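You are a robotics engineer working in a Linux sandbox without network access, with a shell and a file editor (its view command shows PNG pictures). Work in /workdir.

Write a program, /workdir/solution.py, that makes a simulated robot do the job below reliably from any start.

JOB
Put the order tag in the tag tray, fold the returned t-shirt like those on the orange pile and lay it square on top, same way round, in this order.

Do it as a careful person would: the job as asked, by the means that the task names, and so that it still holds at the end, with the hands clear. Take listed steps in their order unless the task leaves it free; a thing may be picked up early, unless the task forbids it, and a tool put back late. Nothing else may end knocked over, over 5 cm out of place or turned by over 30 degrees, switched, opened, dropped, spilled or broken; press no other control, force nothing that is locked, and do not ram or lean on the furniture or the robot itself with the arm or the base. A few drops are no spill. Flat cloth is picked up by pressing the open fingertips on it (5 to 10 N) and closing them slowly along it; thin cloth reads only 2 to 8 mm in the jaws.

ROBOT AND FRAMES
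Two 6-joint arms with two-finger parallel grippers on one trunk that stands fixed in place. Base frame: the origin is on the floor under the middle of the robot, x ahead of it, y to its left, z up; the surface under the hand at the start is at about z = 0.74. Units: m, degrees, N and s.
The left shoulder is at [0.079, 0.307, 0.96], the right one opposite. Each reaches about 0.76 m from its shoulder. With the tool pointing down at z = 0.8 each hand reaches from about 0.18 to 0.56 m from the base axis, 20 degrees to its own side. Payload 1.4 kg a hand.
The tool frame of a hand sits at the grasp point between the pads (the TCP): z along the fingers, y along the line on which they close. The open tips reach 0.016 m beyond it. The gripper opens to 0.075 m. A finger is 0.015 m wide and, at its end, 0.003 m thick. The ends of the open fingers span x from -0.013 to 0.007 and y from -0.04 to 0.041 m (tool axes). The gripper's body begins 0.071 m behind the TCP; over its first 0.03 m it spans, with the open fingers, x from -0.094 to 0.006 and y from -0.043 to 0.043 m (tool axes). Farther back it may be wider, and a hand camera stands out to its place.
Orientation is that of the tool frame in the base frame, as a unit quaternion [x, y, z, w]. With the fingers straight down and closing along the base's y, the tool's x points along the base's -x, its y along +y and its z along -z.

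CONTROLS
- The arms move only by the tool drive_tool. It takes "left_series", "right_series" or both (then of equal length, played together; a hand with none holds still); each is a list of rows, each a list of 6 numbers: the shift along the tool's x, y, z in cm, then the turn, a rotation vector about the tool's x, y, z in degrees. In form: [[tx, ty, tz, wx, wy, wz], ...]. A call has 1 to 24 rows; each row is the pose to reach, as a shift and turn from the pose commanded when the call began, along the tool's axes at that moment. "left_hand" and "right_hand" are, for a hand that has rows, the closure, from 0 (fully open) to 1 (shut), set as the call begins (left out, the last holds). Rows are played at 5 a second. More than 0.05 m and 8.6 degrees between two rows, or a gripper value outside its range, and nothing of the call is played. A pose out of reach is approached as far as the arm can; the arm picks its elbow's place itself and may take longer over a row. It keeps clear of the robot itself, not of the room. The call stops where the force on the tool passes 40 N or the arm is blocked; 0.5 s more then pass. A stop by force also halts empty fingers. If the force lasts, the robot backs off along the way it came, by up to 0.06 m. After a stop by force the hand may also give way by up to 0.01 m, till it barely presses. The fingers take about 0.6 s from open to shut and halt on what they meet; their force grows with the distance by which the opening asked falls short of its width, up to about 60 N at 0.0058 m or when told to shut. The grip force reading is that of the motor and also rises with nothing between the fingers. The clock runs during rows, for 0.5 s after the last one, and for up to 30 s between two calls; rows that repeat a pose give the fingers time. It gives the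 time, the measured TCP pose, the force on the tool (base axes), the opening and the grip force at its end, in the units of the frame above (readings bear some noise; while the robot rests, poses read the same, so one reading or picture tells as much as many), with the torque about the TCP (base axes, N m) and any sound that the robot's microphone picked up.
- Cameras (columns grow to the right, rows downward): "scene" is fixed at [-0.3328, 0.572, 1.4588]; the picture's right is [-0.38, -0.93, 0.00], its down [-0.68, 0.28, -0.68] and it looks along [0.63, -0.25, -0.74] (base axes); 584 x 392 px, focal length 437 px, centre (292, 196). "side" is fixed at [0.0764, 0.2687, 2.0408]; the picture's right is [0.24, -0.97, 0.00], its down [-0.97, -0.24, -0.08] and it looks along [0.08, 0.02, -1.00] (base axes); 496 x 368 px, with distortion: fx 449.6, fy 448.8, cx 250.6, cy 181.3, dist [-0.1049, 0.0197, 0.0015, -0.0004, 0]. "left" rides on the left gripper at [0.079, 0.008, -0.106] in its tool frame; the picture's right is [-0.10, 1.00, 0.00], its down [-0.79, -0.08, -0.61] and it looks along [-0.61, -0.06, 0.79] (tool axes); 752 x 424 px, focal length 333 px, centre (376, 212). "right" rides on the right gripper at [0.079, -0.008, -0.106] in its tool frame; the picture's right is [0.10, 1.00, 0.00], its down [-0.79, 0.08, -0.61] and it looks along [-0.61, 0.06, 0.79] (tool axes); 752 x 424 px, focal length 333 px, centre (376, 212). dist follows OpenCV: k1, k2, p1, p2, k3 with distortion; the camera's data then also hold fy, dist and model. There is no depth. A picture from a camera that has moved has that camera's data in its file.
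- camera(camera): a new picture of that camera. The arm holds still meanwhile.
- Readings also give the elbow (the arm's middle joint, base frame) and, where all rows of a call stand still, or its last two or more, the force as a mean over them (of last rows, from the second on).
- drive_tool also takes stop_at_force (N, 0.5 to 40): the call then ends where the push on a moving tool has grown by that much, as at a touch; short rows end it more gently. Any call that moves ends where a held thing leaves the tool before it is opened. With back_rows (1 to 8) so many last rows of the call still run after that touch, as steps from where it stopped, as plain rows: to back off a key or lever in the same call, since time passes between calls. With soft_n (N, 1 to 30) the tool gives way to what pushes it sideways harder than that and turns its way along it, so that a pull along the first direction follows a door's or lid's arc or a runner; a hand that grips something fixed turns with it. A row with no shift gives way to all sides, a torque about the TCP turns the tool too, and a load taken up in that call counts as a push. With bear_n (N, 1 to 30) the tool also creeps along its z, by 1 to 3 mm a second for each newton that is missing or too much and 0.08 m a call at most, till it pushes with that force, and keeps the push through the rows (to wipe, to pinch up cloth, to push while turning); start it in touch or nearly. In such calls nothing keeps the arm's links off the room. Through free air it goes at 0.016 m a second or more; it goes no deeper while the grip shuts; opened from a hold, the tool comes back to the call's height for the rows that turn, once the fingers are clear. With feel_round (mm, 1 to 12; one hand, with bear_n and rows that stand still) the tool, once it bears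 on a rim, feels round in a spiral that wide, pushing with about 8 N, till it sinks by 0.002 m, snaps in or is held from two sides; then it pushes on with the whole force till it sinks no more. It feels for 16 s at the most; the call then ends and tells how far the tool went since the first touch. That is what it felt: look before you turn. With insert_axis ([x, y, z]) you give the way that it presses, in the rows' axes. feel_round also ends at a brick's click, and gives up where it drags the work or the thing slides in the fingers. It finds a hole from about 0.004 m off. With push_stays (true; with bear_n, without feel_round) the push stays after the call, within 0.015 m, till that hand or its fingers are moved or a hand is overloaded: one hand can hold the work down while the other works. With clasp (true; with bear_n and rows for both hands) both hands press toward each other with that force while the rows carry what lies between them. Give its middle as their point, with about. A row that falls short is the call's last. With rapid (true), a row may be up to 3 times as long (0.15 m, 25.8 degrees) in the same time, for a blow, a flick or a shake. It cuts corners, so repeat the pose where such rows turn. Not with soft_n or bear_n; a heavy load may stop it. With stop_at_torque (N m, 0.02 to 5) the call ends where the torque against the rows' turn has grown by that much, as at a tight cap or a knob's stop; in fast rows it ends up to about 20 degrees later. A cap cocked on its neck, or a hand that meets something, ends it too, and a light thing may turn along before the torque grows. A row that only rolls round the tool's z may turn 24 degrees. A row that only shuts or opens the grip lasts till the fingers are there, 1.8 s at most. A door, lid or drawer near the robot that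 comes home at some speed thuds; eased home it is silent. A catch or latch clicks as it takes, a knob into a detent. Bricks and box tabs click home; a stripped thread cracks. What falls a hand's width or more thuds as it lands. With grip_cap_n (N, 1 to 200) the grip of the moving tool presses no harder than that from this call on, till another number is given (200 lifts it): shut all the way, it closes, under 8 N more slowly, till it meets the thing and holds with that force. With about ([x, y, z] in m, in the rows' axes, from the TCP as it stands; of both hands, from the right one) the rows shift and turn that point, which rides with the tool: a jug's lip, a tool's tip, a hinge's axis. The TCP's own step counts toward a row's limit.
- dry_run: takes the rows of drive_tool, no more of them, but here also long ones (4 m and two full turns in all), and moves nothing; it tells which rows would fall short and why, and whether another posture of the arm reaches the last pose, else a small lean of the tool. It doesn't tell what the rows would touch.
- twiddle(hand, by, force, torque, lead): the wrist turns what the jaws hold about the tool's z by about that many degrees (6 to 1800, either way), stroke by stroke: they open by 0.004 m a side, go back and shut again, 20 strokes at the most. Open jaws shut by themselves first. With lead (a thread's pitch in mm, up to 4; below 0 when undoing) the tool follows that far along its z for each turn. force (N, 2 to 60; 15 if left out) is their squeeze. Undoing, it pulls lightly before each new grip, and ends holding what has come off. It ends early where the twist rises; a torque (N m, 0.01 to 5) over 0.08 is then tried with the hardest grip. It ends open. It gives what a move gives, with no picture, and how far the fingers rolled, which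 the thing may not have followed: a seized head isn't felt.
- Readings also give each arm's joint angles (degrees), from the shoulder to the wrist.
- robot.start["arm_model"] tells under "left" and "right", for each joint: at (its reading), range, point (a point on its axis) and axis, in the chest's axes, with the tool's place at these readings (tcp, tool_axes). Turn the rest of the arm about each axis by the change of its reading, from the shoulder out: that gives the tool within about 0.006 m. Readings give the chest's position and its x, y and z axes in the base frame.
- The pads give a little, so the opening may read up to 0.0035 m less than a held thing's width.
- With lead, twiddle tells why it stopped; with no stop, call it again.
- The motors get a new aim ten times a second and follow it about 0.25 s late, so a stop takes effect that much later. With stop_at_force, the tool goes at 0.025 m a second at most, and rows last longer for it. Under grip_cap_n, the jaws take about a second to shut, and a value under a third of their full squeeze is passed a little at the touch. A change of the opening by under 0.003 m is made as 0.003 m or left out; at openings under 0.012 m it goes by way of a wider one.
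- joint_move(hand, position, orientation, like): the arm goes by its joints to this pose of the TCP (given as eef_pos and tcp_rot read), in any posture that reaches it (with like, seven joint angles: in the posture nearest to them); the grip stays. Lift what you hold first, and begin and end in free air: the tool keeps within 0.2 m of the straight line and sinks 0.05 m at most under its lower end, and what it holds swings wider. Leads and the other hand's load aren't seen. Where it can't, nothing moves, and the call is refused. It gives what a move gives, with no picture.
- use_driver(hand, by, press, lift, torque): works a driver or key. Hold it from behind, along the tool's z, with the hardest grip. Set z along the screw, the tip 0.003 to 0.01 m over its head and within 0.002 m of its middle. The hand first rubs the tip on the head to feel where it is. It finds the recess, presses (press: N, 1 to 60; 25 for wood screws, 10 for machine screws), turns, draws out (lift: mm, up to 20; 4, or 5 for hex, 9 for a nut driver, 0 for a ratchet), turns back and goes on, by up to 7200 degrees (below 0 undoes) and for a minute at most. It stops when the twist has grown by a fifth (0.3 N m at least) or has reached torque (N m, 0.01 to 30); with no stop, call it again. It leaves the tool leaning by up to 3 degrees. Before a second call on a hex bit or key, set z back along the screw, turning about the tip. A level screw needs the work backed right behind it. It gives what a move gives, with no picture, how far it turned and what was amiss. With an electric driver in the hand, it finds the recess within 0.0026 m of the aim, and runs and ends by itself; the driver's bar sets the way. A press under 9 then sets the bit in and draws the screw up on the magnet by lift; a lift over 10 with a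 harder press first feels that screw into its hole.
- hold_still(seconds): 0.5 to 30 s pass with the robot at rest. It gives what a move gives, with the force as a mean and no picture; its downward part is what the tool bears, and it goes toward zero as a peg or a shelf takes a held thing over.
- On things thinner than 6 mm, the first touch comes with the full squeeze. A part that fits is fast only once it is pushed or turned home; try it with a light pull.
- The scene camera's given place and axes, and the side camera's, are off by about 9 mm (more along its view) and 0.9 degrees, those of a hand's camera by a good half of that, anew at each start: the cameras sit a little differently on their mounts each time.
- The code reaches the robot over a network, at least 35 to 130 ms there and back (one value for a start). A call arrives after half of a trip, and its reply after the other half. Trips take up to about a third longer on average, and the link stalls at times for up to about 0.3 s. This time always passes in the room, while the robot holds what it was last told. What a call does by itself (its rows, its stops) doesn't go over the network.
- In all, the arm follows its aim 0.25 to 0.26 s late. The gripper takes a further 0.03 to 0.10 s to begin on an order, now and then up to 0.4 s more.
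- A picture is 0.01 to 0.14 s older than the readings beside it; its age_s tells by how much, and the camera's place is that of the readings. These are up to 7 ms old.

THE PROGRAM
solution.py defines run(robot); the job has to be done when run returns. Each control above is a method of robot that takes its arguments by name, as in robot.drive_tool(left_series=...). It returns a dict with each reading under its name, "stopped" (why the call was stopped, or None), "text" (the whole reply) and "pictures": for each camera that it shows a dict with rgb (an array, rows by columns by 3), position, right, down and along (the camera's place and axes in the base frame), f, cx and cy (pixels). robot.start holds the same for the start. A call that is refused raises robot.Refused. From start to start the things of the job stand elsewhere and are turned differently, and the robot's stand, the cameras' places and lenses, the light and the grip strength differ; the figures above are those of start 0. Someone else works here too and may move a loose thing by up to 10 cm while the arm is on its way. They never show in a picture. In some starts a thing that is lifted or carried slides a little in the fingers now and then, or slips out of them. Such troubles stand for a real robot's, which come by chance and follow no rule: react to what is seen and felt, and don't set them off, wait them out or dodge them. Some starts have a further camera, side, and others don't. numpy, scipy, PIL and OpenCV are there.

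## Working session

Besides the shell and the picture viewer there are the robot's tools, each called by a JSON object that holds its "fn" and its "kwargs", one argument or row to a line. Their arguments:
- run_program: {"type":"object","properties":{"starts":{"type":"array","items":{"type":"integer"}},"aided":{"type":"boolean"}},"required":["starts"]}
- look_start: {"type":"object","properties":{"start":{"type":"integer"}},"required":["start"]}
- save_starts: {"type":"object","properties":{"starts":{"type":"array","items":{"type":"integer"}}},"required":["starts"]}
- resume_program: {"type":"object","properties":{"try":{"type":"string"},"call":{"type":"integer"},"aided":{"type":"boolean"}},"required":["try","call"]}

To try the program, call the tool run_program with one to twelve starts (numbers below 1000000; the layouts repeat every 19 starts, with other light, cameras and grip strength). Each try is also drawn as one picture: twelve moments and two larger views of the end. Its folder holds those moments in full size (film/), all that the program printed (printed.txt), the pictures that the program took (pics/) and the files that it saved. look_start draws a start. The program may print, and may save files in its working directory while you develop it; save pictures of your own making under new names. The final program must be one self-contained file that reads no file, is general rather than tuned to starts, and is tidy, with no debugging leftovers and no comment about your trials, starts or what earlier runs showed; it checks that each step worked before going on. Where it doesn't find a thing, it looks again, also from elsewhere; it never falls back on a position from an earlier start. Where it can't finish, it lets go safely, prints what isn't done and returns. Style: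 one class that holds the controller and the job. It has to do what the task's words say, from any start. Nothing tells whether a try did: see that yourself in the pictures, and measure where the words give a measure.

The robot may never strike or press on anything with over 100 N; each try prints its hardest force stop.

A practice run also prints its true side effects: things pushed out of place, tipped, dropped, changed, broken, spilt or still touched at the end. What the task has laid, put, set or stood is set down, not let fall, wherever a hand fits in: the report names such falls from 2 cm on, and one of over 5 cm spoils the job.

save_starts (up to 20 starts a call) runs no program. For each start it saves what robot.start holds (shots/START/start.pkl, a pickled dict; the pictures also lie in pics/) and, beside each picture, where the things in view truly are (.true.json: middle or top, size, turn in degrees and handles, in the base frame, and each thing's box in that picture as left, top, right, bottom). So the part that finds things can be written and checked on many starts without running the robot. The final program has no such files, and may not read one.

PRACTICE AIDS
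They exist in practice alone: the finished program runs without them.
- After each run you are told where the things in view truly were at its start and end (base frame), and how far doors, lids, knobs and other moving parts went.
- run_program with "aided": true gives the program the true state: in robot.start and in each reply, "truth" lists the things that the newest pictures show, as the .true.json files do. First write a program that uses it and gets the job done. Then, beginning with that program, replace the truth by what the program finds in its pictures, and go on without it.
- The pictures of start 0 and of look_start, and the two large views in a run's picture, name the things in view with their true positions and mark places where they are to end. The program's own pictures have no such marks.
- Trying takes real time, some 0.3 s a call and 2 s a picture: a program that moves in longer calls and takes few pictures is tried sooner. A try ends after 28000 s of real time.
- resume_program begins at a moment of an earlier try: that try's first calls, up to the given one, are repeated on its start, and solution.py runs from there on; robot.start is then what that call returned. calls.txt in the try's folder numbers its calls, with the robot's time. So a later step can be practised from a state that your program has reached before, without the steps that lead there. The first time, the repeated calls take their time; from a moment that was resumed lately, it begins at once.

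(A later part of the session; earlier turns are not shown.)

```bash
cd /workdir && ls && wc -l src/*.py && cat src/a_motion.py
```

```text
__pycache__
dev
mk.sh
pics
runs
shots
solution.py
src
src_v1
src_v2
src_v3
src_v4
src_v5
start0
tmp
   406 src/a_motion.py
   325 src/b_seeing.py
   116 src/c_tag.py
   505 src/d_cloth.py
   124 src/e_fold.py
   284 src/f_pile.py
   120 src/g_job.py
     4 src/i_run.py
     1 src/s14.py
     1 src/s4.py
     6 src/x1.py
    10 src/x10.py
     1 src/x11.py
     5 src/x12.py
    28 src/x2.py
    16 src/x3.py
    29 src/x4.py
    22 src/x5.py
    20 src/x6.py
     6 src/x7.py
    17 src/x8.py
    19 src/x9.py
   100 src/z_dev.py
  2165 total
"""Put the order tag in its tray, then spread, fold and pile the returned t-shirt."""
import collections
import functools
import itertools

import cv2
import numpy as np
from scipy.spatial.transform import Rotation

# The robot: lengths in m, angles in degrees.
HANDS = ('left', 'right')
SIDES = {'left': 1, 'right': -1}
BASE = {'left': np.array([0.06, 0.3, 0.96]), 'right': np.array([0.06, -0.3, 0.96])}
TOOL_DOWN = np.diag([-1.0, 1.0, -1.0])
UP = np.array([0.0, 0.0, 1.0])
WRIST = np.array([-0.044, 0.0, -0.1663])
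JOINT_LOW = np.array([-134.0, -84.0, 38.0, -84.0, -84.0, -113.0])
JOINT_HIGH = np.array([134.0, 114.0, 170.0, 84.0, 84.0, 113.0])
FINGER_TIP = 0.015
FULL_OPENING = 0.075
# Balls (x, y, z, radius in the tool frame) round the gripper's rail, camera and wrist.
TOOL_BALLS = np.array([[-0.044, 0.0, -0.105, 0.045], [-0.044, 0.065, -0.1, 0.032], [-0.044, -0.065, -0.1, 0.032],
                       [0.079, 0.0, -0.106, 0.027], [-0.044, 0.0, -0.166, 0.05]])
# Corners of the shut fingers' end, and of the fingers where they are widest, in the tool frame.
FINGER_END = np.array([[x, y, 0.016] for x in (-0.013, 0.007) for y in (-0.003, 0.003)])
FINGER_BODY = np.array([[x, y, -0.055] for x in (-0.08, 0.007) for y in (-0.034, 0.034)])
# Boxes are (x, y, turn, length, width, bottom, top).
MOUNTING_PLATE = (0.052, 0.0, 0.0, 0.225, 0.83, 0.84, 0.9)
MAST = (-0.05, 0.0, 0.0, 0.22, 0.14, 0.0, 2.0)
ROBOT_PARTS = [MOUNTING_PLATE, MAST, *((*base[:2], 0.0, 0.13, 0.13, 0.84, 1.02) for base in BASE.values())]

# The things of the job: length, width, height.
TABLE_Z = 0.74
SIZES = {'tray': (0.15, 0.14, 0.035), 'tag': (0.062, 0.04, 0.018), 'pile': (0.212, 0.182, 0.058)}
CORNER_RADIUS = {'tray': 0.01, 'tag': 0.002, 'pile': 0.02}
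PILE_FOOT = np.array([0.229, 0.189])
PILE_GYRATION = 0.068  # how far from its middle the table's friction acts on it
PILE_SUN = (-0.052, 0.0, 0.0)  # the print on the top shirt; the collar is towards x
SUN_RAYS = 10
PILE_RIM = PILE_FOOT / 2 * np.array([(x, y) for x in (-1, -0.5, 0, 0.5, 1) for y in (-1, -0.5, 0, 0.5, 1)
                                     if 1 in (abs(x), abs(y))])

# Half the outline of the spread t-shirt: along it from the hem, and across it from its middle line.
HALF_SHIRT = np.array([[0.0, 0.157], [0.25, 0.157], [0.248, 0.2], [0.338, 0.234], [0.385, 0.125], [0.432, 0.052]])
SHIRT = np.vstack([HALF_SHIRT, [[0.423, 0.0]], HALF_SHIRT[::-1] * [1, -1]])
BODY = np.array([[0.0, 0.155], [0.36, 0.155], [0.42, 0.07], [0.42, -0.07], [0.36, -0.155], [0.0, -0.155]])
SHIRT_SUN = np.array([0.258, 0.0])
HEAP_AREA = 0.065
# Lays that a hold is from the one for folding, by what the left and right hands have and whether the back faces the robot.
LAYS_LEFT = {('hem', 'hem', True): 0.0, ('sleeve', 'sleeve', False): 1.0,
             ('sleeve', 'sleeve', True): 2.2, ('hem', 'hem', False): 2.5}
FOLD_AT = 0.0915  # from the middle line to the folded sides
COLLAR_END = np.array([[0.405, FOLD_AT], [0.432, 0.052], [0.423, 0.0], [0.432, -0.052], [0.405, -FOLD_AT]])
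STRIP = np.vstack([[0.0, FOLD_AT], COLLAR_END, [0.0, -FOLD_AT]])
PACKET = (0.22, 2 * FOLD_AT, 0.022)  # the folded t-shirt's length, width and height
HALF_FOLD_RUN = 0.4

CELL = 0.0025
PINCH_REACH = 0.63
HIGH_REACH = 0.7
HANG_HEIGHT = 0.53
ARMS_GAP = 0.015
MOST_LAYS = 16
MOST_TRIES = 5
MOST_PUSHES = 24
PUSH_FRICTION = 0.35
PUSH_COST = 0.005  # what a push has to gain to be worth it
SLIDE_PRESS = 20  # N

# What a pixel shows.
OTHER, TABLE, TRAY, CLOTH, TAG, PRINT = range(6)
COLOUR = {'tray': TRAY, 'tag': TAG, 'pile': CLOTH}


class ShirtFolder:
    """Two-armed controller and the job that it does."""

    def __init__(self, robot):
        self.robot = robot
        self.reading = robot.start
        self.command = {hand: self.read_pose(hand) for hand in HANDS}
        self.holding = dict.fromkeys(HANDS, False)
        self.fixed_cameras = [name for name in robot.start['pictures'] if name not in HANDS]
        # Per camera: its turn and shift on the mount, then the offsets of its arm's joints.
        self.errors = {name: np.zeros(12) for name in (*HANDS, *self.fixed_cameras)}
        self.places = {}
        self.sizes = dict(SIZES)
        self.sun = np.array(PILE_SUN)  # the place of the topmost print, in the pile's frame
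        self.homes = {}  # where the things stood that have been moved aside
        self.push_slack = {}  # per side of the pile, how much of a push's stroke is lost
        self.table = None
        self.fixtures = ROBOT_PARTS
        self.chance = np.random.default_rng(0)

    # ------------------------------------------------------------------ geometry

    @staticmethod
    def turn(axis, angle):
        """Rotation matrix about the x, y or z axis (0, 1 or 2)."""
        cos, sin = np.cos(np.radians(angle)), np.sin(np.radians(angle))
        i, j = (axis + 1) % 3, (axis + 2) % 3
        matrix = np.eye(3)
        matrix[i, i], matrix[i, j], matrix[j, i], matrix[j, j] = cos, -sin, sin, cos
        return matrix

    @staticmethod
    def direction(angle):
        return np.array([np.cos(np.radians(angle)), np.sin(np.radians(angle))])

    @staticmethod
    def bearing(vector):
        return np.degrees(np.arctan2(vector[1], vector[0]))

    @staticmethod
    def wrap(angle, period=360):
        return (angle + period / 2) % period - period / 2

    @staticmethod
    def point(xy, height):
        """The point at a height above the table."""
        return np.array([xy[0], xy[1], TABLE_Z + height])

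    @staticmethod
    def between(first, second, share):
        """The pose a share of the way from one pose to another."""
        turn = Rotation.from_matrix(first[1].T @ second[1]).as_rotvec()
        return first[0] + share * (second[0] - first[0]), first[1] @ Rotation.from_rotvec(share * turn).as_matrix()

    @staticmethod
    def angle_between(first, second):
        return np.degrees(np.arccos(np.clip((np.trace(first.T @ second) - 1) / 2, -1, 1)))

    def to_base(self, place, local):
        """Points of the frame at place (x, y, turn), in the base frame."""
        return np.asarray(local) @ self.turn(2, place[2])[:2, :2].T + np.asarray(place[:2])

    def to_local(self, place, points):
        return (np.asarray(points)[..., :2] - np.asarray(place[:2])) @ self.turn(2, place[2])[:2, :2]

    def place_in(self, place, local):
        """A place given in the frame at another place, in the base frame."""
        return np.r_[self.to_base(place, local[:2]), place[2] + local[2]]

    def outside(self, box, points):
        """How far points lie outside a box's footprint; negative within it."""
        excess = np.abs(self.to_local(box, points)) - np.array(box[3:5]) / 2
        return np.linalg.norm(np.maximum(excess, 0), axis=-1) + np.minimum(excess.max(axis=-1), 0)

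    def box_of(self, thing):
        length, width, height = self.sizes[thing]
        return (*self.places[thing], length, width, TABLE_Z, TABLE_Z + height)

    def obstacles(self, things=('tray', 'pile')):
        return [self.box_of(thing) for thing in things if thing in self.places]

    # ---------------------------------------------------------------- kinematics

    def attitude(self, heading, tilt=0.0):
        """Fingers down, tilted towards a heading and closing level, across it."""
        return self.turn(2, heading) @ self.turn(1, -tilt) @ TOOL_DOWN

    def azimuth(self, hand, position):
        return self.bearing(np.asarray(position[:2]) - BASE[hand][:2])

    @staticmethod
    def radius(hand, positions):
        return np.linalg.norm(np.asarray(positions)[..., :2] - BASE[hand][:2], axis=-1)

    def joints_for(self, hand, position, axes):
        """The six joint angles of a pose; beyond the arm's length, those of the stretched arm."""
        wrist = position + axes @ WRIST - BASE[hand]
        swing = self.bearing(wrist)
        local = self.turn(2, -swing) @ axes @ TOOL_DOWN
        pitch = np.arctan2(local[0, 2], local[2, 2])
        out = np.hypot(wrist[0], wrist[1]) - 0.02 + 0.074 * np.sin(pitch)
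        up = wrist[2] + 0.074 * np.cos(pitch)
        upper, fore = 0.264, np.hypot(0.245, 0.06)
        cosine = min(1.0, max(-1.0, (out ** 2 + up ** 2 - upper ** 2 - fore ** 2) / (2 * upper * fore)))
        bend = np.arccos(cosine)
        shoulder = np.arctan2(out, up) - np.arctan2(fore * np.sin(bend), upper + fore * cosine)
        elbow = bend + np.arctan2(0.06, 0.245)
        return np.array([swing, *np.degrees([shoulder, elbow, pitch + np.pi - shoulder - elbow,
                                             -np.arcsin(np.clip(local[1, 2], -1, 1)),
                                             np.arctan2(local[1, 0], local[1, 1])])])

    def chain(self, hand, joints):
        """Elbow, end of the forearm and tool pose at these joint angles."""
        axes = self.turn(2, joints[0])
        shoulder = BASE[hand] + 0.02 * axes[:, 0]
        axes = axes @ self.turn(1, joints[1])
        elbow = shoulder + 0.264 * axes[:, 2]
        axes = axes @ self.turn(1, joints[2] - 90)
        forearm = elbow + axes @ [0.245, 0.0, 0.06]
        axes = axes @ self.turn(1, joints[3] - 90)
        wrist = forearm - 0.074 * axes[:, 2]
        axes = axes @ self.turn(0, joints[4]) @ self.turn(2, joints[5]) @ TOOL_DOWN
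        return elbow, forearm, (wrist - axes @ WRIST, axes)

    def offset(self, hand, pose, sign):
        """A pose as read turned into the true one (sign 1), or back (sign -1)."""
        return self.chain(hand, self.joints_for(hand, *pose) + sign * self.errors[hand][6:])[2]

    def read_pose(self, hand):
        return (np.array(self.reading[hand + '_eef_pos'], float),
                Rotation.from_quat(self.reading[hand + '_tcp_rot']).as_matrix())

    def actual(self, hand):
        return self.offset(hand, self.read_pose(hand), 1)

    def aimed(self, hand):
        return self.offset(hand, self.command[hand], 1)

    def within_joints(self, hand, position, axes):
        joints = self.joints_for(hand, position, axes) - self.errors[hand][6:]
        return (joints > JOINT_LOW).all() and (joints < JOINT_HIGH).all()

    def reaches(self, hand, position, axes, things=('tray', 'pile')):
        """Whether the arm can take a pose with its gripper's body clear of the room."""
        if not self.within_joints(hand, position, axes):
            return False
        centres, radii = position + TOOL_BALLS[:, :3] @ axes.T, TOOL_BALLS[:, 3]
        if (centres[:, 2] - radii).min() < TABLE_Z + 0.008:
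            return False
        for box in self.fixtures + self.obstacles(things):
            rise = np.maximum(0, np.maximum(centres[:, 2] - box[6], box[5] - centres[:, 2]))
            if (rise < radii + 0.005).any() and (
                    np.hypot(np.maximum(self.outside(box, centres), 0), rise) < radii + 0.005).any():
                return False
        return True

    def lean(self, hand, position, axes):
        """The pose with these axes leaned in the arm's plane as little as it needs, or None."""
        position = np.asarray(position, float)
        plane = self.turn(2, self.azimuth(hand, position))
        for angle in itertools.chain([0], *((step, -step) for step in range(2, 42, 2)), range(42, 126, 2)):
            leaned = plane @ self.turn(1, -angle) @ plane.T @ axes
            if self.reaches(hand, position, leaned):
                return position, leaned
        return None

    def stance(self, hand, position, roll=0.0, tilt=0.0):
        """The most upright pose at a position, rolled away from the arm's plane, or None."""
        return self.lean(hand, position,
                         self.attitude(self.azimuth(hand, position), tilt) @ self.turn(2, -roll))

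    def level_stance(self, hand, position, headings, most_tilt=38):
        """The first pose with level fingertips, at one of the headings, that also has room above."""
        for heading in headings:
            for tilt in sorted(range(-38, most_tilt + 1, 2), key=abs):
                axes = self.attitude(heading, tilt)
                if all(self.reaches(hand, position + rise * UP, axes) for rise in (-0.004, 0.04)):
                    return position, axes
        return None

    def balls(self, hand, pose):
        elbow, forearm, _ = self.chain(hand, self.joints_for(hand, *pose))
        arm = [[*(elbow + share * (forearm - elbow)), 0.055] for share in (0, 0.33, 0.66)] + [[*forearm, 0.075]]
        tool = np.c_[pose[0] + TOOL_BALLS[:, :3] @ pose[1].T, TOOL_BALLS[:, 3]]
        return np.vstack([arm, tool, [*(pose[0] - 0.03 * pose[1][:, 2]), 0.035]])

    def arms_gap(self, poses):
        """The room between the two arms at these poses."""
        left, right = (self.balls(hand, poses[hand]) for hand in HANDS)
        return (np.linalg.norm(left[:, None, :3] - right[:, :3], axis=2) - left[:, None, 3] - right[:, 3]).min()

    def least_gap(self, ways):
        """The least room between the arms while they follow their waypoints; one with a single one stays there."""
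        count = max(map(len, ways.values()))
        ways = {hand: way + way[-1:] * (count - len(way)) for hand, way in ways.items()}
        return min(self.arms_gap({hand: self.between(way[leg], way[leg + 1], share) for hand, way in ways.items()})
                   for leg in range(count - 1) for share in (0.25, 0.5, 0.75, 1.0))

    # -------------------------------------------------------------------- motion

    def call(self, control, **arguments):
        reply = getattr(self.robot, control)(**arguments)
        if 'left_eef_pos' in reply:
            self.reading = reply
        return reply

    def rows_through(self, ways, speed):
        """Poses, a fifth of a second apart, that lead the hands through their waypoints together."""
        now = {hand: self.aimed(hand) for hand in ways}
        rows = {hand: [now[hand]] for hand in ways}
        stride, swing = speed / 5, 8.2 * max(1.0, speed / 0.24)

        def steps(first, second, slack):
            return int(np.ceil(max(1e-6, *(max(np.linalg.norm(second[hand][0] - first[hand][0]) / (slack * stride),
                                               self.angle_between(first[hand][1], second[hand][1]) / swing)
                                           for hand in ways))))

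        for waypoints in zip(*ways.values()):
            if any(pose is None for pose in waypoints):
                raise RuntimeError('a place is out of reach')
            goal = dict(zip(ways, waypoints))
            count = steps(now, goal, 1.0)
            for step in range(1, count + 1):
                last = {hand: rows[hand][-1] for hand in ways}
                poses = {hand: self.between(now[hand], goal[hand], step / count) for hand in ways}
                if step < count:
                    poses = {hand: self.lean(hand, *pose) or pose for hand, pose in poses.items()}
                parts = steps(last, poses, 1.001)
                for hand in ways:
                    rows[hand] += [self.between(last[hand], poses[hand], (part + 1) / parts) for part in range(parts)]
            now = goal
        return {hand: poses[1:] for hand, poses in rows.items()}

    def move(self, ways, speed=0.235, opening=None, lag=0.035, **options):
        """Lead hands through waypoints; whether they got to the end."""
        rows = self.rows_through(ways, speed)
        if speed > 0.24:
            options['rapid'] = True
        for start in range(0, len(next(iter(rows.values()))), 24):
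            arguments = dict(options)
            for hand, poses in rows.items():
                position, axes = self.command[hand]
                poses = [self.offset(hand, pose, -1) for pose in poses[start:start + 24]]
                arguments[hand + '_series'] = [
                    [*(100 * axes.T @ (spot - position)).tolist(),
                     *Rotation.from_matrix(axes.T @ turned).as_rotvec(degrees=True).tolist()] for spot, turned in poses]
                if opening is not None:
                    arguments[hand + '_hand'] = 1 - opening / FULL_OPENING
                self.command[hand] = poses[-1]
            stopped = self.call('drive_tool', **arguments)['stopped']
            if not all([self.keep_track(hand, stopped, 'bear_n' in options, lag) for hand in rows]):
                return False
        return True

    def keep_track(self, hand, stopped, bearing, lag):
        """Square the remembered command with the readings; False if the call fell short."""
        command, read = self.command[hand], self.read_pose(hand)
        if bearing and not stopped:
            way = command[1][:, 2]
            self.command[hand] = command[0] + way * (way @ (read[0] - command[0]) + 0.005), command[1]
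        elif stopped or np.linalg.norm(command[0] - read[0]) > lag or self.angle_between(command[1], read[1]) > 290 * lag:
            self.command[hand] = read
            return False
        elif not self.holding[hand] and read[0][2] > TABLE_Z + 0.05:
            self.command[hand] = self.between(command, read, 0.2)
        return True

    def set_jaws(self, hands, opening, **options):
        return self.move({hand: [self.aimed(hand)] for hand in hands}, opening=opening, **options)

    def way_over(self, hand, goal, height):
        """Waypoints to a pose: up to a height, round the shoulder and down."""
        start = self.aimed(hand)
        ends = [self.lean(hand, np.array([*pose[0][:2], max(pose[0][2], TABLE_Z + height)]), pose[1]) or pose
                for pose in (start, goal)]
        first, last = (self.joints_for(hand, *pose) for pose in ends)
        way = [ends[0]]
        for share in (0.25, 0.5, 0.75):
            position, axes = self.chain(hand, first + share * (last - first))[2]
            position[2] = max(position[2], TABLE_Z + height)
            way.append(self.lean(hand, position, axes) or (position, axes))
        return [pose for pose, before in zip(way + [ends[1], goal], [start] + way + [ends[1]])
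                if pose is goal or np.linalg.norm(pose[0] - before[0]) > 0.002
                or self.angle_between(pose[1], before[1]) > 1]

    def gap_on_way(self, hand, way, still):
        """The least room that a hand's way leaves to the other arm, which stays at a pose."""
        return self.least_gap({hand: [self.aimed(hand), *way], self.other(hand): [still]})

    def travel(self, hand, goal, height=0.13, opening=None, speed=0.4, make_way=True):
        """Take an empty hand to a pose, moving the other one aside if it is in the way."""
        if goal is None:
            raise RuntimeError('a place is out of reach')
        other = self.other(hand)
        for _ in range(2):
            way = self.way_over(hand, goal, height)
            if make_way and self.gap_on_way(hand, way, self.aimed(other)) < 0.04:
                self.move({other: self.way_over(other, self.rest_pose(other), 0.2)}, speed)
            if self.move({hand: way}, speed, opening):
                return
        raise RuntimeError('an arm is held up on its way')

    def raise_hands(self, hands, rise):
        poses = {hand: self.aimed(hand) for hand in hands}
        return self.move({hand: [self.lean(hand, position + rise * UP, axes) or (position + rise * UP, axes)]
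                          for hand, (position, axes) in poses.items()})

    def part_arms(self):
        """Swing the arms away from each other till they have room."""
        for _ in range(4):
            poses = {hand: self.aimed(hand) for hand in HANDS}
            if self.arms_gap(poses) > 0.05:
                return
            self.move({hand: [self.chain(hand, self.joints_for(hand, *poses[hand]) + [swing, 0, 0, 0, 0, 0])[2]]
                       for hand, swing in zip(HANDS, (5, -5))}, 0.15)

    @staticmethod
    def other(hand):
        return HANDS[hand == 'left']

    def raised(self, hand, azimuth, radius, height, roll=0.0, tilt=0.0):
        """A pose in the air, given round the shoulder."""
        return self.stance(hand, self.point(BASE[hand][:2] + radius * self.direction(azimuth), height), roll, tilt)

    def rest_pose(self, hand):
        return self.raised(hand, 45 if hand == 'left' else -45, 0.24, 0.3)

    def rest(self, hands=HANDS):
        self.part_arms()
        for hand in sorted(hands, key=lambda hand: -self.gap_on_way(
                hand, self.way_over(hand, self.rest_pose(hand), 0.2), self.aimed(self.other(hand)))):
            self.travel(hand, self.rest_pose(hand), 0.2)
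```

```bash
cd /workdir && cat src/b_seeing.py
```

```text
    # -------------------------------------------------------------------- seeing

    @staticmethod
    def classify(rgb):
        """What each pixel shows, going by its hue against the table's, and its redness."""
        image = cv2.GaussianBlur(rgb.astype(np.float32), (0, 0), 1.0) + 4
        red, blue = np.log(image[..., 0] / image[..., 1]), np.log(image[..., 2] / image[..., 1])
        teal = (red < -0.14) & (np.abs(blue) < 0.15) & (image[..., 1] > 50)
        table_red, table_blue, table_green = (
            [np.median(channel[teal]) for channel in (red, blue, image[..., 1])] if teal.sum() > 500
            else (-0.23, -0.02, 110))
        red, blue = red - table_red - 0.23, blue - table_blue - 0.02
        labels = np.full(red.shape, OTHER, np.uint8)
        labels[(red < -0.125) & (np.abs(blue) < 0.2) & (image[..., 1] > 30)] = TABLE
        labels[(blue > 0.15) & (red < 0)] = TRAY
        labels[(red > 0.09) & (blue < -0.1)] = CLOTH
        bright = image[..., 1] > 1.08 * table_green
        labels[(red > 0) & (red < 0.24) & (blue < -0.1) & bright] = PRINT
        labels[(blue < -0.33) & (red > -0.15) & (red < 0.16) & (image[..., 1] > 0.85 * table_green)] = TAG
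        return labels, red

    def shoot(self, camera):
        """A new picture with what is needed to place its camera."""
        picture = self.call('camera', camera=camera)['pictures'][camera]
        labels, red = self.classify(picture['rgb'])
        return {'camera': camera, 'labels': labels, 'red': red, 'rgb': picture['rgb'],
                'focal': np.array([picture['f'], picture.get('fy') or picture['f']]),
                'centre': np.array([picture['cx'], picture['cy']]), 'dist': picture.get('dist'),
                'position': np.array(picture['position']),
                'axes': np.array([picture['right'], picture['down'], picture['along']]),
                'tool': self.read_pose(camera) if camera in HANDS else None}

    def eye(self, view, errors=None):
        """The true position and axes of a picture's camera."""
        errors = self.errors[view['camera']] if errors is None else errors
        turn = Rotation.from_rotvec(errors[:3], degrees=True).as_matrix()
        if view['tool'] is None:
            return view['position'] + errors[3:6], view['axes'] @ turn.T
        read, read_axes = view['tool']
        position, axes = self.chain(view['camera'], self.joints_for(view['camera'], read, read_axes) + errors[6:])[2]
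        return (position + axes @ (read_axes.T @ (view['position'] - read) + errors[3:6]),
                view['axes'] @ (axes @ turn @ read_axes.T).T)

    def pixels_of(self, view, points):
        """Where points appear in a picture; far outside it if they lie behind the camera."""
        position, axes = self.eye(view)
        local = (np.asarray(points) - position) @ axes.T
        flat = local[..., :2] / np.maximum(local[..., 2:], 1e-3)
        if view['dist'] is not None:
            k1, k2, p1, p2, k3 = view['dist']
            x, y = flat[..., 0], flat[..., 1]
            square = np.minimum(x * x + y * y, 1.5)
            gain = 1 + square * (k1 + square * (k2 + square * k3))
            flat = np.stack([x * gain + 2 * p1 * x * y + p2 * (square + 2 * x * x),
                             y * gain + p1 * (square + 2 * y * y) + 2 * p2 * x * y], -1)
        return np.clip(flat * view['focal'] + view['centre'], -5000, 5000)

    @staticmethod
    def rays_of(view, pixels):
        """Pixels as undistorted rays in the camera's axes."""
        flat = (np.asarray(pixels, float).reshape(-1, 2) - view['centre']) / view['focal']
        if view['dist'] is not None and len(flat):
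            flat = cv2.undistortPoints(flat[:, None], np.eye(3), np.array(view['dist'], float))[:, 0]
        return np.c_[flat, np.ones(len(flat))]

    def on_plane(self, view, rays, height):
        """Where rays meet the level plane at a height above the table."""
        position, axes = self.eye(view)
        rays = rays @ axes
        return position[:2] + rays[:, :2] * (TABLE_Z + height - position[2]) / np.minimum(rays[:, 2:], -0.02)

    def sample(self, view, image, grid, height, border=0):
        """An image of a view, read at a grid of places in a level plane."""
        pixels = self.pixels_of(view, np.dstack([grid, np.full(grid.shape[:2], TABLE_Z + height)])).astype(np.float32)
        mode = cv2.INTER_NEAREST if image.dtype == np.uint8 else cv2.INTER_LINEAR
        return cv2.remap(image, pixels, None, mode, borderValue=border)

    @staticmethod
    def grid(low, high, step):
        return np.dstack(np.meshgrid(np.arange(low[0], high[0], step), np.arange(low[1], high[1], step), indexing='ij'))

    @staticmethod
    def morph(mask, operation, size):
        kernel = cv2.getStructuringElement(cv2.MORPH_ELLIPSE, (size, size))
        return cv2.morphologyEx(mask.astype(np.uint8), operation, kernel) > 0

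    @staticmethod
    def outlines(mask):
        contours = cv2.findContours(mask.astype(np.uint8), cv2.RETR_EXTERNAL, cv2.CHAIN_APPROX_NONE)[0]
        return [contour[:, 0] for contour in contours]

    @staticmethod
    def thinned(points, count):
        return points[::max(1, int(np.ceil(len(points) / count)))]

    def solid(self, thing, place):
        """Points round the foot and the top of a thing that stands at a place."""
        (length, width, height), radius = self.sizes[thing], CORNER_RADIUS[thing]
        rim = self.direction(np.arange(15, 360, 30)).T
        rim = self.to_base(place, np.sign(rim) * (np.array([length, width]) / 2 - radius) + 1.035 * radius * rim)
        return np.vstack([np.c_[rim, np.full(len(rim), TABLE_Z + rise)] for rise in (0, height)])

    def blobs(self, view, thing):
        """Patches of a thing's colour on the table: their middles, areas and edges against the table."""
        labels = view['labels']
        mask = (labels == CLOTH) | (labels == PRINT) if thing == 'pile' else labels == COLOUR[thing]
        backdrop = (labels == TABLE) | ((labels == TRAY) & (thing == 'tag'))
        backdrop = self.morph(self.morph(backdrop, cv2.MORPH_OPEN, 3), cv2.MORPH_DILATE, 9)
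        backdrop[:3], backdrop[-3:], backdrop[:, :3], backdrop[:, -3:] = False, False, False, False
        found = []
        for outline in self.outlines(self.morph(mask, cv2.MORPH_CLOSE, 5)):
            edge = outline[backdrop[outline[:, 1], outline[:, 0]]]
            if len(edge) < max(15, 0.25 * len(outline)):
                continue
            plan = self.on_plane(view, self.rays_of(view, outline), self.sizes[thing][2] / 2)
            middle = (plan.min(axis=0) + plan.max(axis=0)) / 2
            area = cv2.contourArea(cv2.convexHull(plan.astype(np.float32))) / np.prod(self.sizes[thing][:2])
            if self.outside(self.table, middle) < 0.02 and 0.25 < area < 4:
                found.append({'middle': middle, 'whole': len(edge) / len(outline), 'plan': plan,
                              'rays': self.rays_of(view, self.thinned(edge, 50)),
                              'sun': self.sun_in(view, outline, self.sizes[thing][2]) if thing == 'pile' else None})
        return found

    def sun_in(self, view, outline, height):
        """The ray to the print's disc, if it shows whole within an outline."""
        for patch in self.outlines(self.morph(view['labels'] == PRINT, cv2.MORPH_OPEN, 3)):
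            if len(patch) < 12 or cv2.pointPolygonTest(outline, patch.mean(axis=0), False) < 0:
                continue
            rays = self.rays_of(view, patch)
            plan = self.on_plane(view, rays, height).astype(np.float32)
            area, radius = cv2.contourArea(plan), cv2.minEnclosingCircle(plan * 1000)[1] / 1000
            if 0.02 < radius < 0.034 and area > 0.66 * np.pi * radius ** 2:
                return rays.mean(axis=0)
        return None

    def read_print(self, views, guess, height):
        """The place and turn of the print on a folded shirt, both being roughly known; or None."""
        disc, found = self.grid((-0.07, -0.07), (0.07, 0.07), 0.0015), []
        ring = np.abs(np.linalg.norm(disc, axis=-1) - 0.051) < 0.019
        for view in views:
            rim = guess[:2] + 0.06 * self.direction(np.arange(0, 360, 30)).T
            outline = self.pixels_of(view, [self.point(spot, height) for spot in rim]).astype(np.float32)
            ray = self.sun_in(view, outline, height) if view['tool'] else None
            if ray is not None:
                sun = (*self.on_plane(view, ray[None], height)[0], guess[2])
                rays = disc[ring & (self.sample(view, view['labels'], self.to_base(sun, disc), height) == PRINT)]
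                phase = np.exp(1j * SUN_RAYS * np.arctan2(rays[:, 1], rays[:, 0])).sum() / max(len(rays), 400)
                if abs(phase) > 0.4:
                    found.append([*sun[:2], guess[2] + np.degrees(np.angle(-phase)) / SUN_RAYS])
        return np.median(found, axis=0) if found else None

    def shape_misfit(self, view, eye, thing, place, blob):
        """How many pixels a patch's edge, and the print in it, lie from where a thing at a place has them."""
        local = (self.solid(thing, place) - eye[0]) @ eye[1].T
        flat = local[:, :2] / np.maximum(local[:, 2:], 0.02)
        hull = flat[cv2.convexHull(flat.astype(np.float32), returnPoints=False)[:, 0]]
        normals = (np.roll(hull, -1, axis=0) - hull) @ [[0, -1], [1, 0]]
        normals /= np.linalg.norm(normals, axis=1, keepdims=True) + 1e-12
        misses = (blob['rays'][:, :2] @ normals.T - (hull * normals).sum(axis=1)).max(axis=1) * view['focal'][0] + 0.5
        if blob['sun'] is None:
            return misses
        sun = eye[1] @ (self.point(self.to_base(place, self.sun[:2]), self.sizes[thing][2]) - eye[0])
        return np.r_[misses, np.tile((blob['sun'][:2] - sun[:2] / max(sun[2], 0.02)) * view['focal'], 20)]

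    def table_rim(self, view):
        """Rays along the borders of the table's colour that no thing of the job makes."""
        labels = view['labels']
        keep = ~self.morph(self.morph((labels == TRAY) | (labels == TAG) | (view['red'] > 0.3), cv2.MORPH_OPEN, 3),
                           cv2.MORPH_DILATE, 15)
        keep[:4], keep[-4:], keep[:, :4], keep[:, -4:] = False, False, False, False
        rim = [outline for outline in self.outlines(self.morph(labels == TABLE, cv2.MORPH_OPEN, 5)) if len(outline) > 150]
        rim = np.vstack(rim + [np.zeros((0, 2), int)])
        rays = self.rays_of(view, rim[keep[rim[:, 1], rim[:, 0]]])
        return self.thinned(rays[np.abs(self.rim_misfit(view, self.eye(view), self.table, rays)) < 30], 150)

    def rim_misfit(self, view, eye, table, rays):
        """How many pixels the rays pass from the nearest edge of the table."""
        corners = self.to_base(table, np.array([[1, 1], [1, -1], [-1, -1], [-1, 1]]) * np.array(table[3:5]) / 2)
        corners = (np.c_[corners, np.full(4, TABLE_Z)] - eye[0]) @ eye[1].T
        lines = np.cross(corners, np.roll(corners, -1, axis=0))
        misses = rays @ (lines / np.linalg.norm(lines[:, :2], axis=1, keepdims=True)).T * view['focal'][0] + 0.5
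        return misses[np.arange(len(rays)), np.abs(misses).argmin(axis=1)]

    @staticmethod
    def adjust(start, spread, terms, scales):
        """Robust least squares. Terms are (indices, function of those values, weight); spread is the prior's."""
        values = np.array(start, float)
        for scale in scales:
            normal, slope = np.diag(spread ** -2.0), (values - start) / spread ** 2
            for indices, misfit, weight in terms:
                residual = misfit(values[indices])
                nudges = np.diag(1e-3 * spread[indices])
                jacobian = np.stack([(misfit(values[indices] + nudge) - residual) / nudge.sum() for nudge in nudges], 1)
                jacobian[np.abs(jacobian * spread[indices]).max(axis=1) > 1000] = 0
                weights = weight / (1 + (residual / scale) ** 2) ** 2
                normal[np.ix_(indices, indices)] += jacobian.T @ (weights[:, None] * jacobian)
                slope[indices] += jacobian.T @ (weights * residual)
            values -= np.linalg.solve(normal, slope)
        return values

    def find_table(self, views):
        """The rectangle that holds the most of the table's colour and the least else."""
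        grid = self.grid((-0.6, -1.3), (1.4, 1.3), 0.01)
        seen = np.array([self.sample(view, view['labels'], grid, 0, 255) for view in views])
        score = np.clip((seen == TABLE).sum(axis=0) - 0.6 * (seen == OTHER).sum(axis=0), -1, 1)
        points, score = grid[score != 0], score[score != 0]
        best = (0, None)
        for turn in np.arange(-45.0, 45.0):
            cells = np.round(self.to_local((0, 0, turn), points) * 100).astype(int) + 200
            limits = np.array([[0, 400], [0, 400]])
            for axis in (0, 1, 0, 1):
                within = (cells[:, 1 - axis] >= limits[1 - axis, 0]) & (cells[:, 1 - axis] <= limits[1 - axis, 1])
                gains = score[within] if limits.max() < 400 else np.maximum(score[within], 0) - 0.1
                total = np.cumsum(np.bincount(cells[within, axis], gains, 400))
                end = (total - np.minimum.accumulate(total)).argmax()
                limits[axis] = end - total[end::-1].argmin() + 1, end
            gain = total[end] - total[:end + 1].min()
            if gain > best[0]:
                best = gain, (*self.to_base((0, 0, turn), limits.mean(axis=1) / 100 - 2), turn,
                              *(np.diff(limits)[:, 0] + 1) / 100)
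        if best[0] < 1000:
            raise RuntimeError('the table is not to be seen')
        self.table = np.array(best[1])

    def wall(self):
        """A box for the wall at the table's right end, with a margin for the forearm."""
        turn = self.table[2] + 90 * (self.table[4] > self.table[3])
        left = self.direction(turn) * np.sign(self.direction(turn)[1])
        return (*(self.table[:2] - (max(self.table[3:]) / 2 + 0.47) * left), turn, 1.0, 4.0, 0.0, 3.0)

    def sightings(self, views, thing, near, within=0.09):
        """For each view that shows it, the patch of a thing that is near a place."""
        found = []
        for view in views:
            blobs = [blob for blob in self.blobs(view, thing) if np.linalg.norm(blob['middle'] - near[:2]) < within]
            if blobs:
                found.append((view, max(blobs, key=lambda blob: len(blob['plan']))))
        return found

    def locate(self, views, thing, tolerance=1.5):
        """Find a thing where its shape best explains the pictures; whether it was found."""
        middles = []
        for blob in sorted((blob for view in views for blob in self.blobs(view, thing)), key=lambda blob: -blob['whole']):
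            if all(np.linalg.norm(blob['middle'] - middle) > 0.07 for middle in middles):
                middles.append(blob['middle'])
        best = (15, None)
        for middle in middles[:4]:
            terms = [(np.arange(3), lambda place, view=view, eye=self.eye(view), blob=blob:
                      self.shape_misfit(view, eye, thing, place, blob), 1.0)
                     for view, blob in self.sightings(views, thing, middle)]
            for turn in range(0, 360 if thing == 'pile' else 180, 45):
                place = self.adjust([*middle, turn], np.array([0.05, 0.05, 60]), terms,
                                    np.geomspace(40, 2 * tolerance, 9))
                support = sum((1 / (1 + (misfit(place) / tolerance) ** 2)).sum() for _, misfit, _ in terms)
                if support > best[0]:
                    best = support, place
        if best[1] is not None:
            self.places[thing] = best[1]
        return best[1] is not None

    def calibrate(self, views):
        """Fit the joints' offsets, the cameras' mounts, the table and the things to all pictures at once."""
        names = [*self.errors, *self.places, 'table']
        blocks = [*(np.zeros(12) for _ in self.errors), *self.places.values(), self.table]
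        spreads = ([[0.5] * 3 + [0.005] * 3 + [2.0] * 6 if name in HANDS else [0.9] * 3 + [0.01] * 3 + [1.0] * 6
                    for name in self.errors] + [[0.04, 0.04, 20]] * len(self.places) + [[0.04, 0.04, 4, 0.06, 0.06]])
        index = dict(zip(names, np.split(np.arange(sum(map(len, blocks))), np.cumsum([len(b) for b in blocks]))))
        terms = []
        for view in views:
            rays = self.table_rim(view)
            if len(rays):
                terms.append((np.r_[index[view['camera']], index['table']], lambda values, view=view, rays=rays:
                              self.rim_misfit(view, self.eye(view, values[:12]), values[12:], rays), 0.03))
        for thing, place in self.places.items():
            for view, blob in self.sightings(views, thing, place):
                terms.append((np.r_[index[view['camera']], index[thing]],
                              lambda values, view=view, thing=thing, blob=blob: self.shape_misfit(
                                  view, self.eye(view, values[:12]), thing, values[12:], blob),
                              0.03 if thing == 'pile' else 0.08))
        values = self.adjust(np.concatenate(blocks), np.concatenate(spreads), terms, np.geomspace(40, 2.5, 14))
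        self.errors = {name: values[index[name]] for name in self.errors}
        self.places = {thing: values[index[thing]] for thing in self.places}
        self.table = values[index['table']]

    def lookout(self, hand, target, swing=0.0, distance=0.3, height=0.3, roll=0.0):
        """A pose from which a hand's camera sees a place on the table past the fingers."""
        limits = (-62, 115) if hand == 'left' else (-115, 62)
        azimuth, far = np.clip(self.azimuth(hand, target) + swing, *limits), self.radius(hand, target)
        for radius in np.arange(np.clip(far - distance, 0.17, 0.4), 0.16, -0.03):
            tilt = self.bearing((height, far - radius)) - self.bearing((height, distance))
            pose = self.raised(hand, azimuth, radius, height, roll, max(tilt, 0))
            if pose:
                return pose
        return self.rest_pose(hand)

    def peek(self, hand, pose):
        self.travel(hand, pose, 0.18, opening=0.0)
        return self.shoot(hand)

    def survey(self):
        """Look all round, find the table, the tray, the tag and the pile, and calibrate on them."""
        self.move({hand: [self.rest_pose(hand)] for hand in HANDS}, opening=0.0)
        views = [self.shoot(camera) for camera in (*self.fixed_cameras, *HANDS)]
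        for hand, side in zip(HANDS, (1, -1)):
            views += [self.peek(hand, self.raised(hand, side * azimuth, 0.2, 0.3)) for azimuth in (70, 5, -45)]
            self.rest([hand])
        self.find_table(views)
        self.fixtures = [*ROBOT_PARTS, self.wall()]
        for thing in SIZES:
            self.locate(views, thing, 8)
        for hand in HANDS:
            targets = sorted([place[:2] for place in self.places.values()] + [np.array(self.table[:2])],
                             key=lambda target: self.azimuth(hand, target))
            for target, roll in zip(targets, itertools.cycle((35, -35))):
                if self.radius(hand, target) < 0.85:
                    views.append(self.peek(hand, self.lookout(hand, target, -roll / 2, 0.08, 0.19, roll)))
                    views.append(self.peek(hand, self.lookout(hand, target, roll / 4, 0.25, 0.36, -roll / 2)))
            self.rest([hand])
        for tolerance in (8, 2):
            for thing in SIZES:
                self.locate(views, thing, tolerance)
            self.calibrate(views)
        self.fixtures = [*ROBOT_PARTS, self.wall()]
        return views
```

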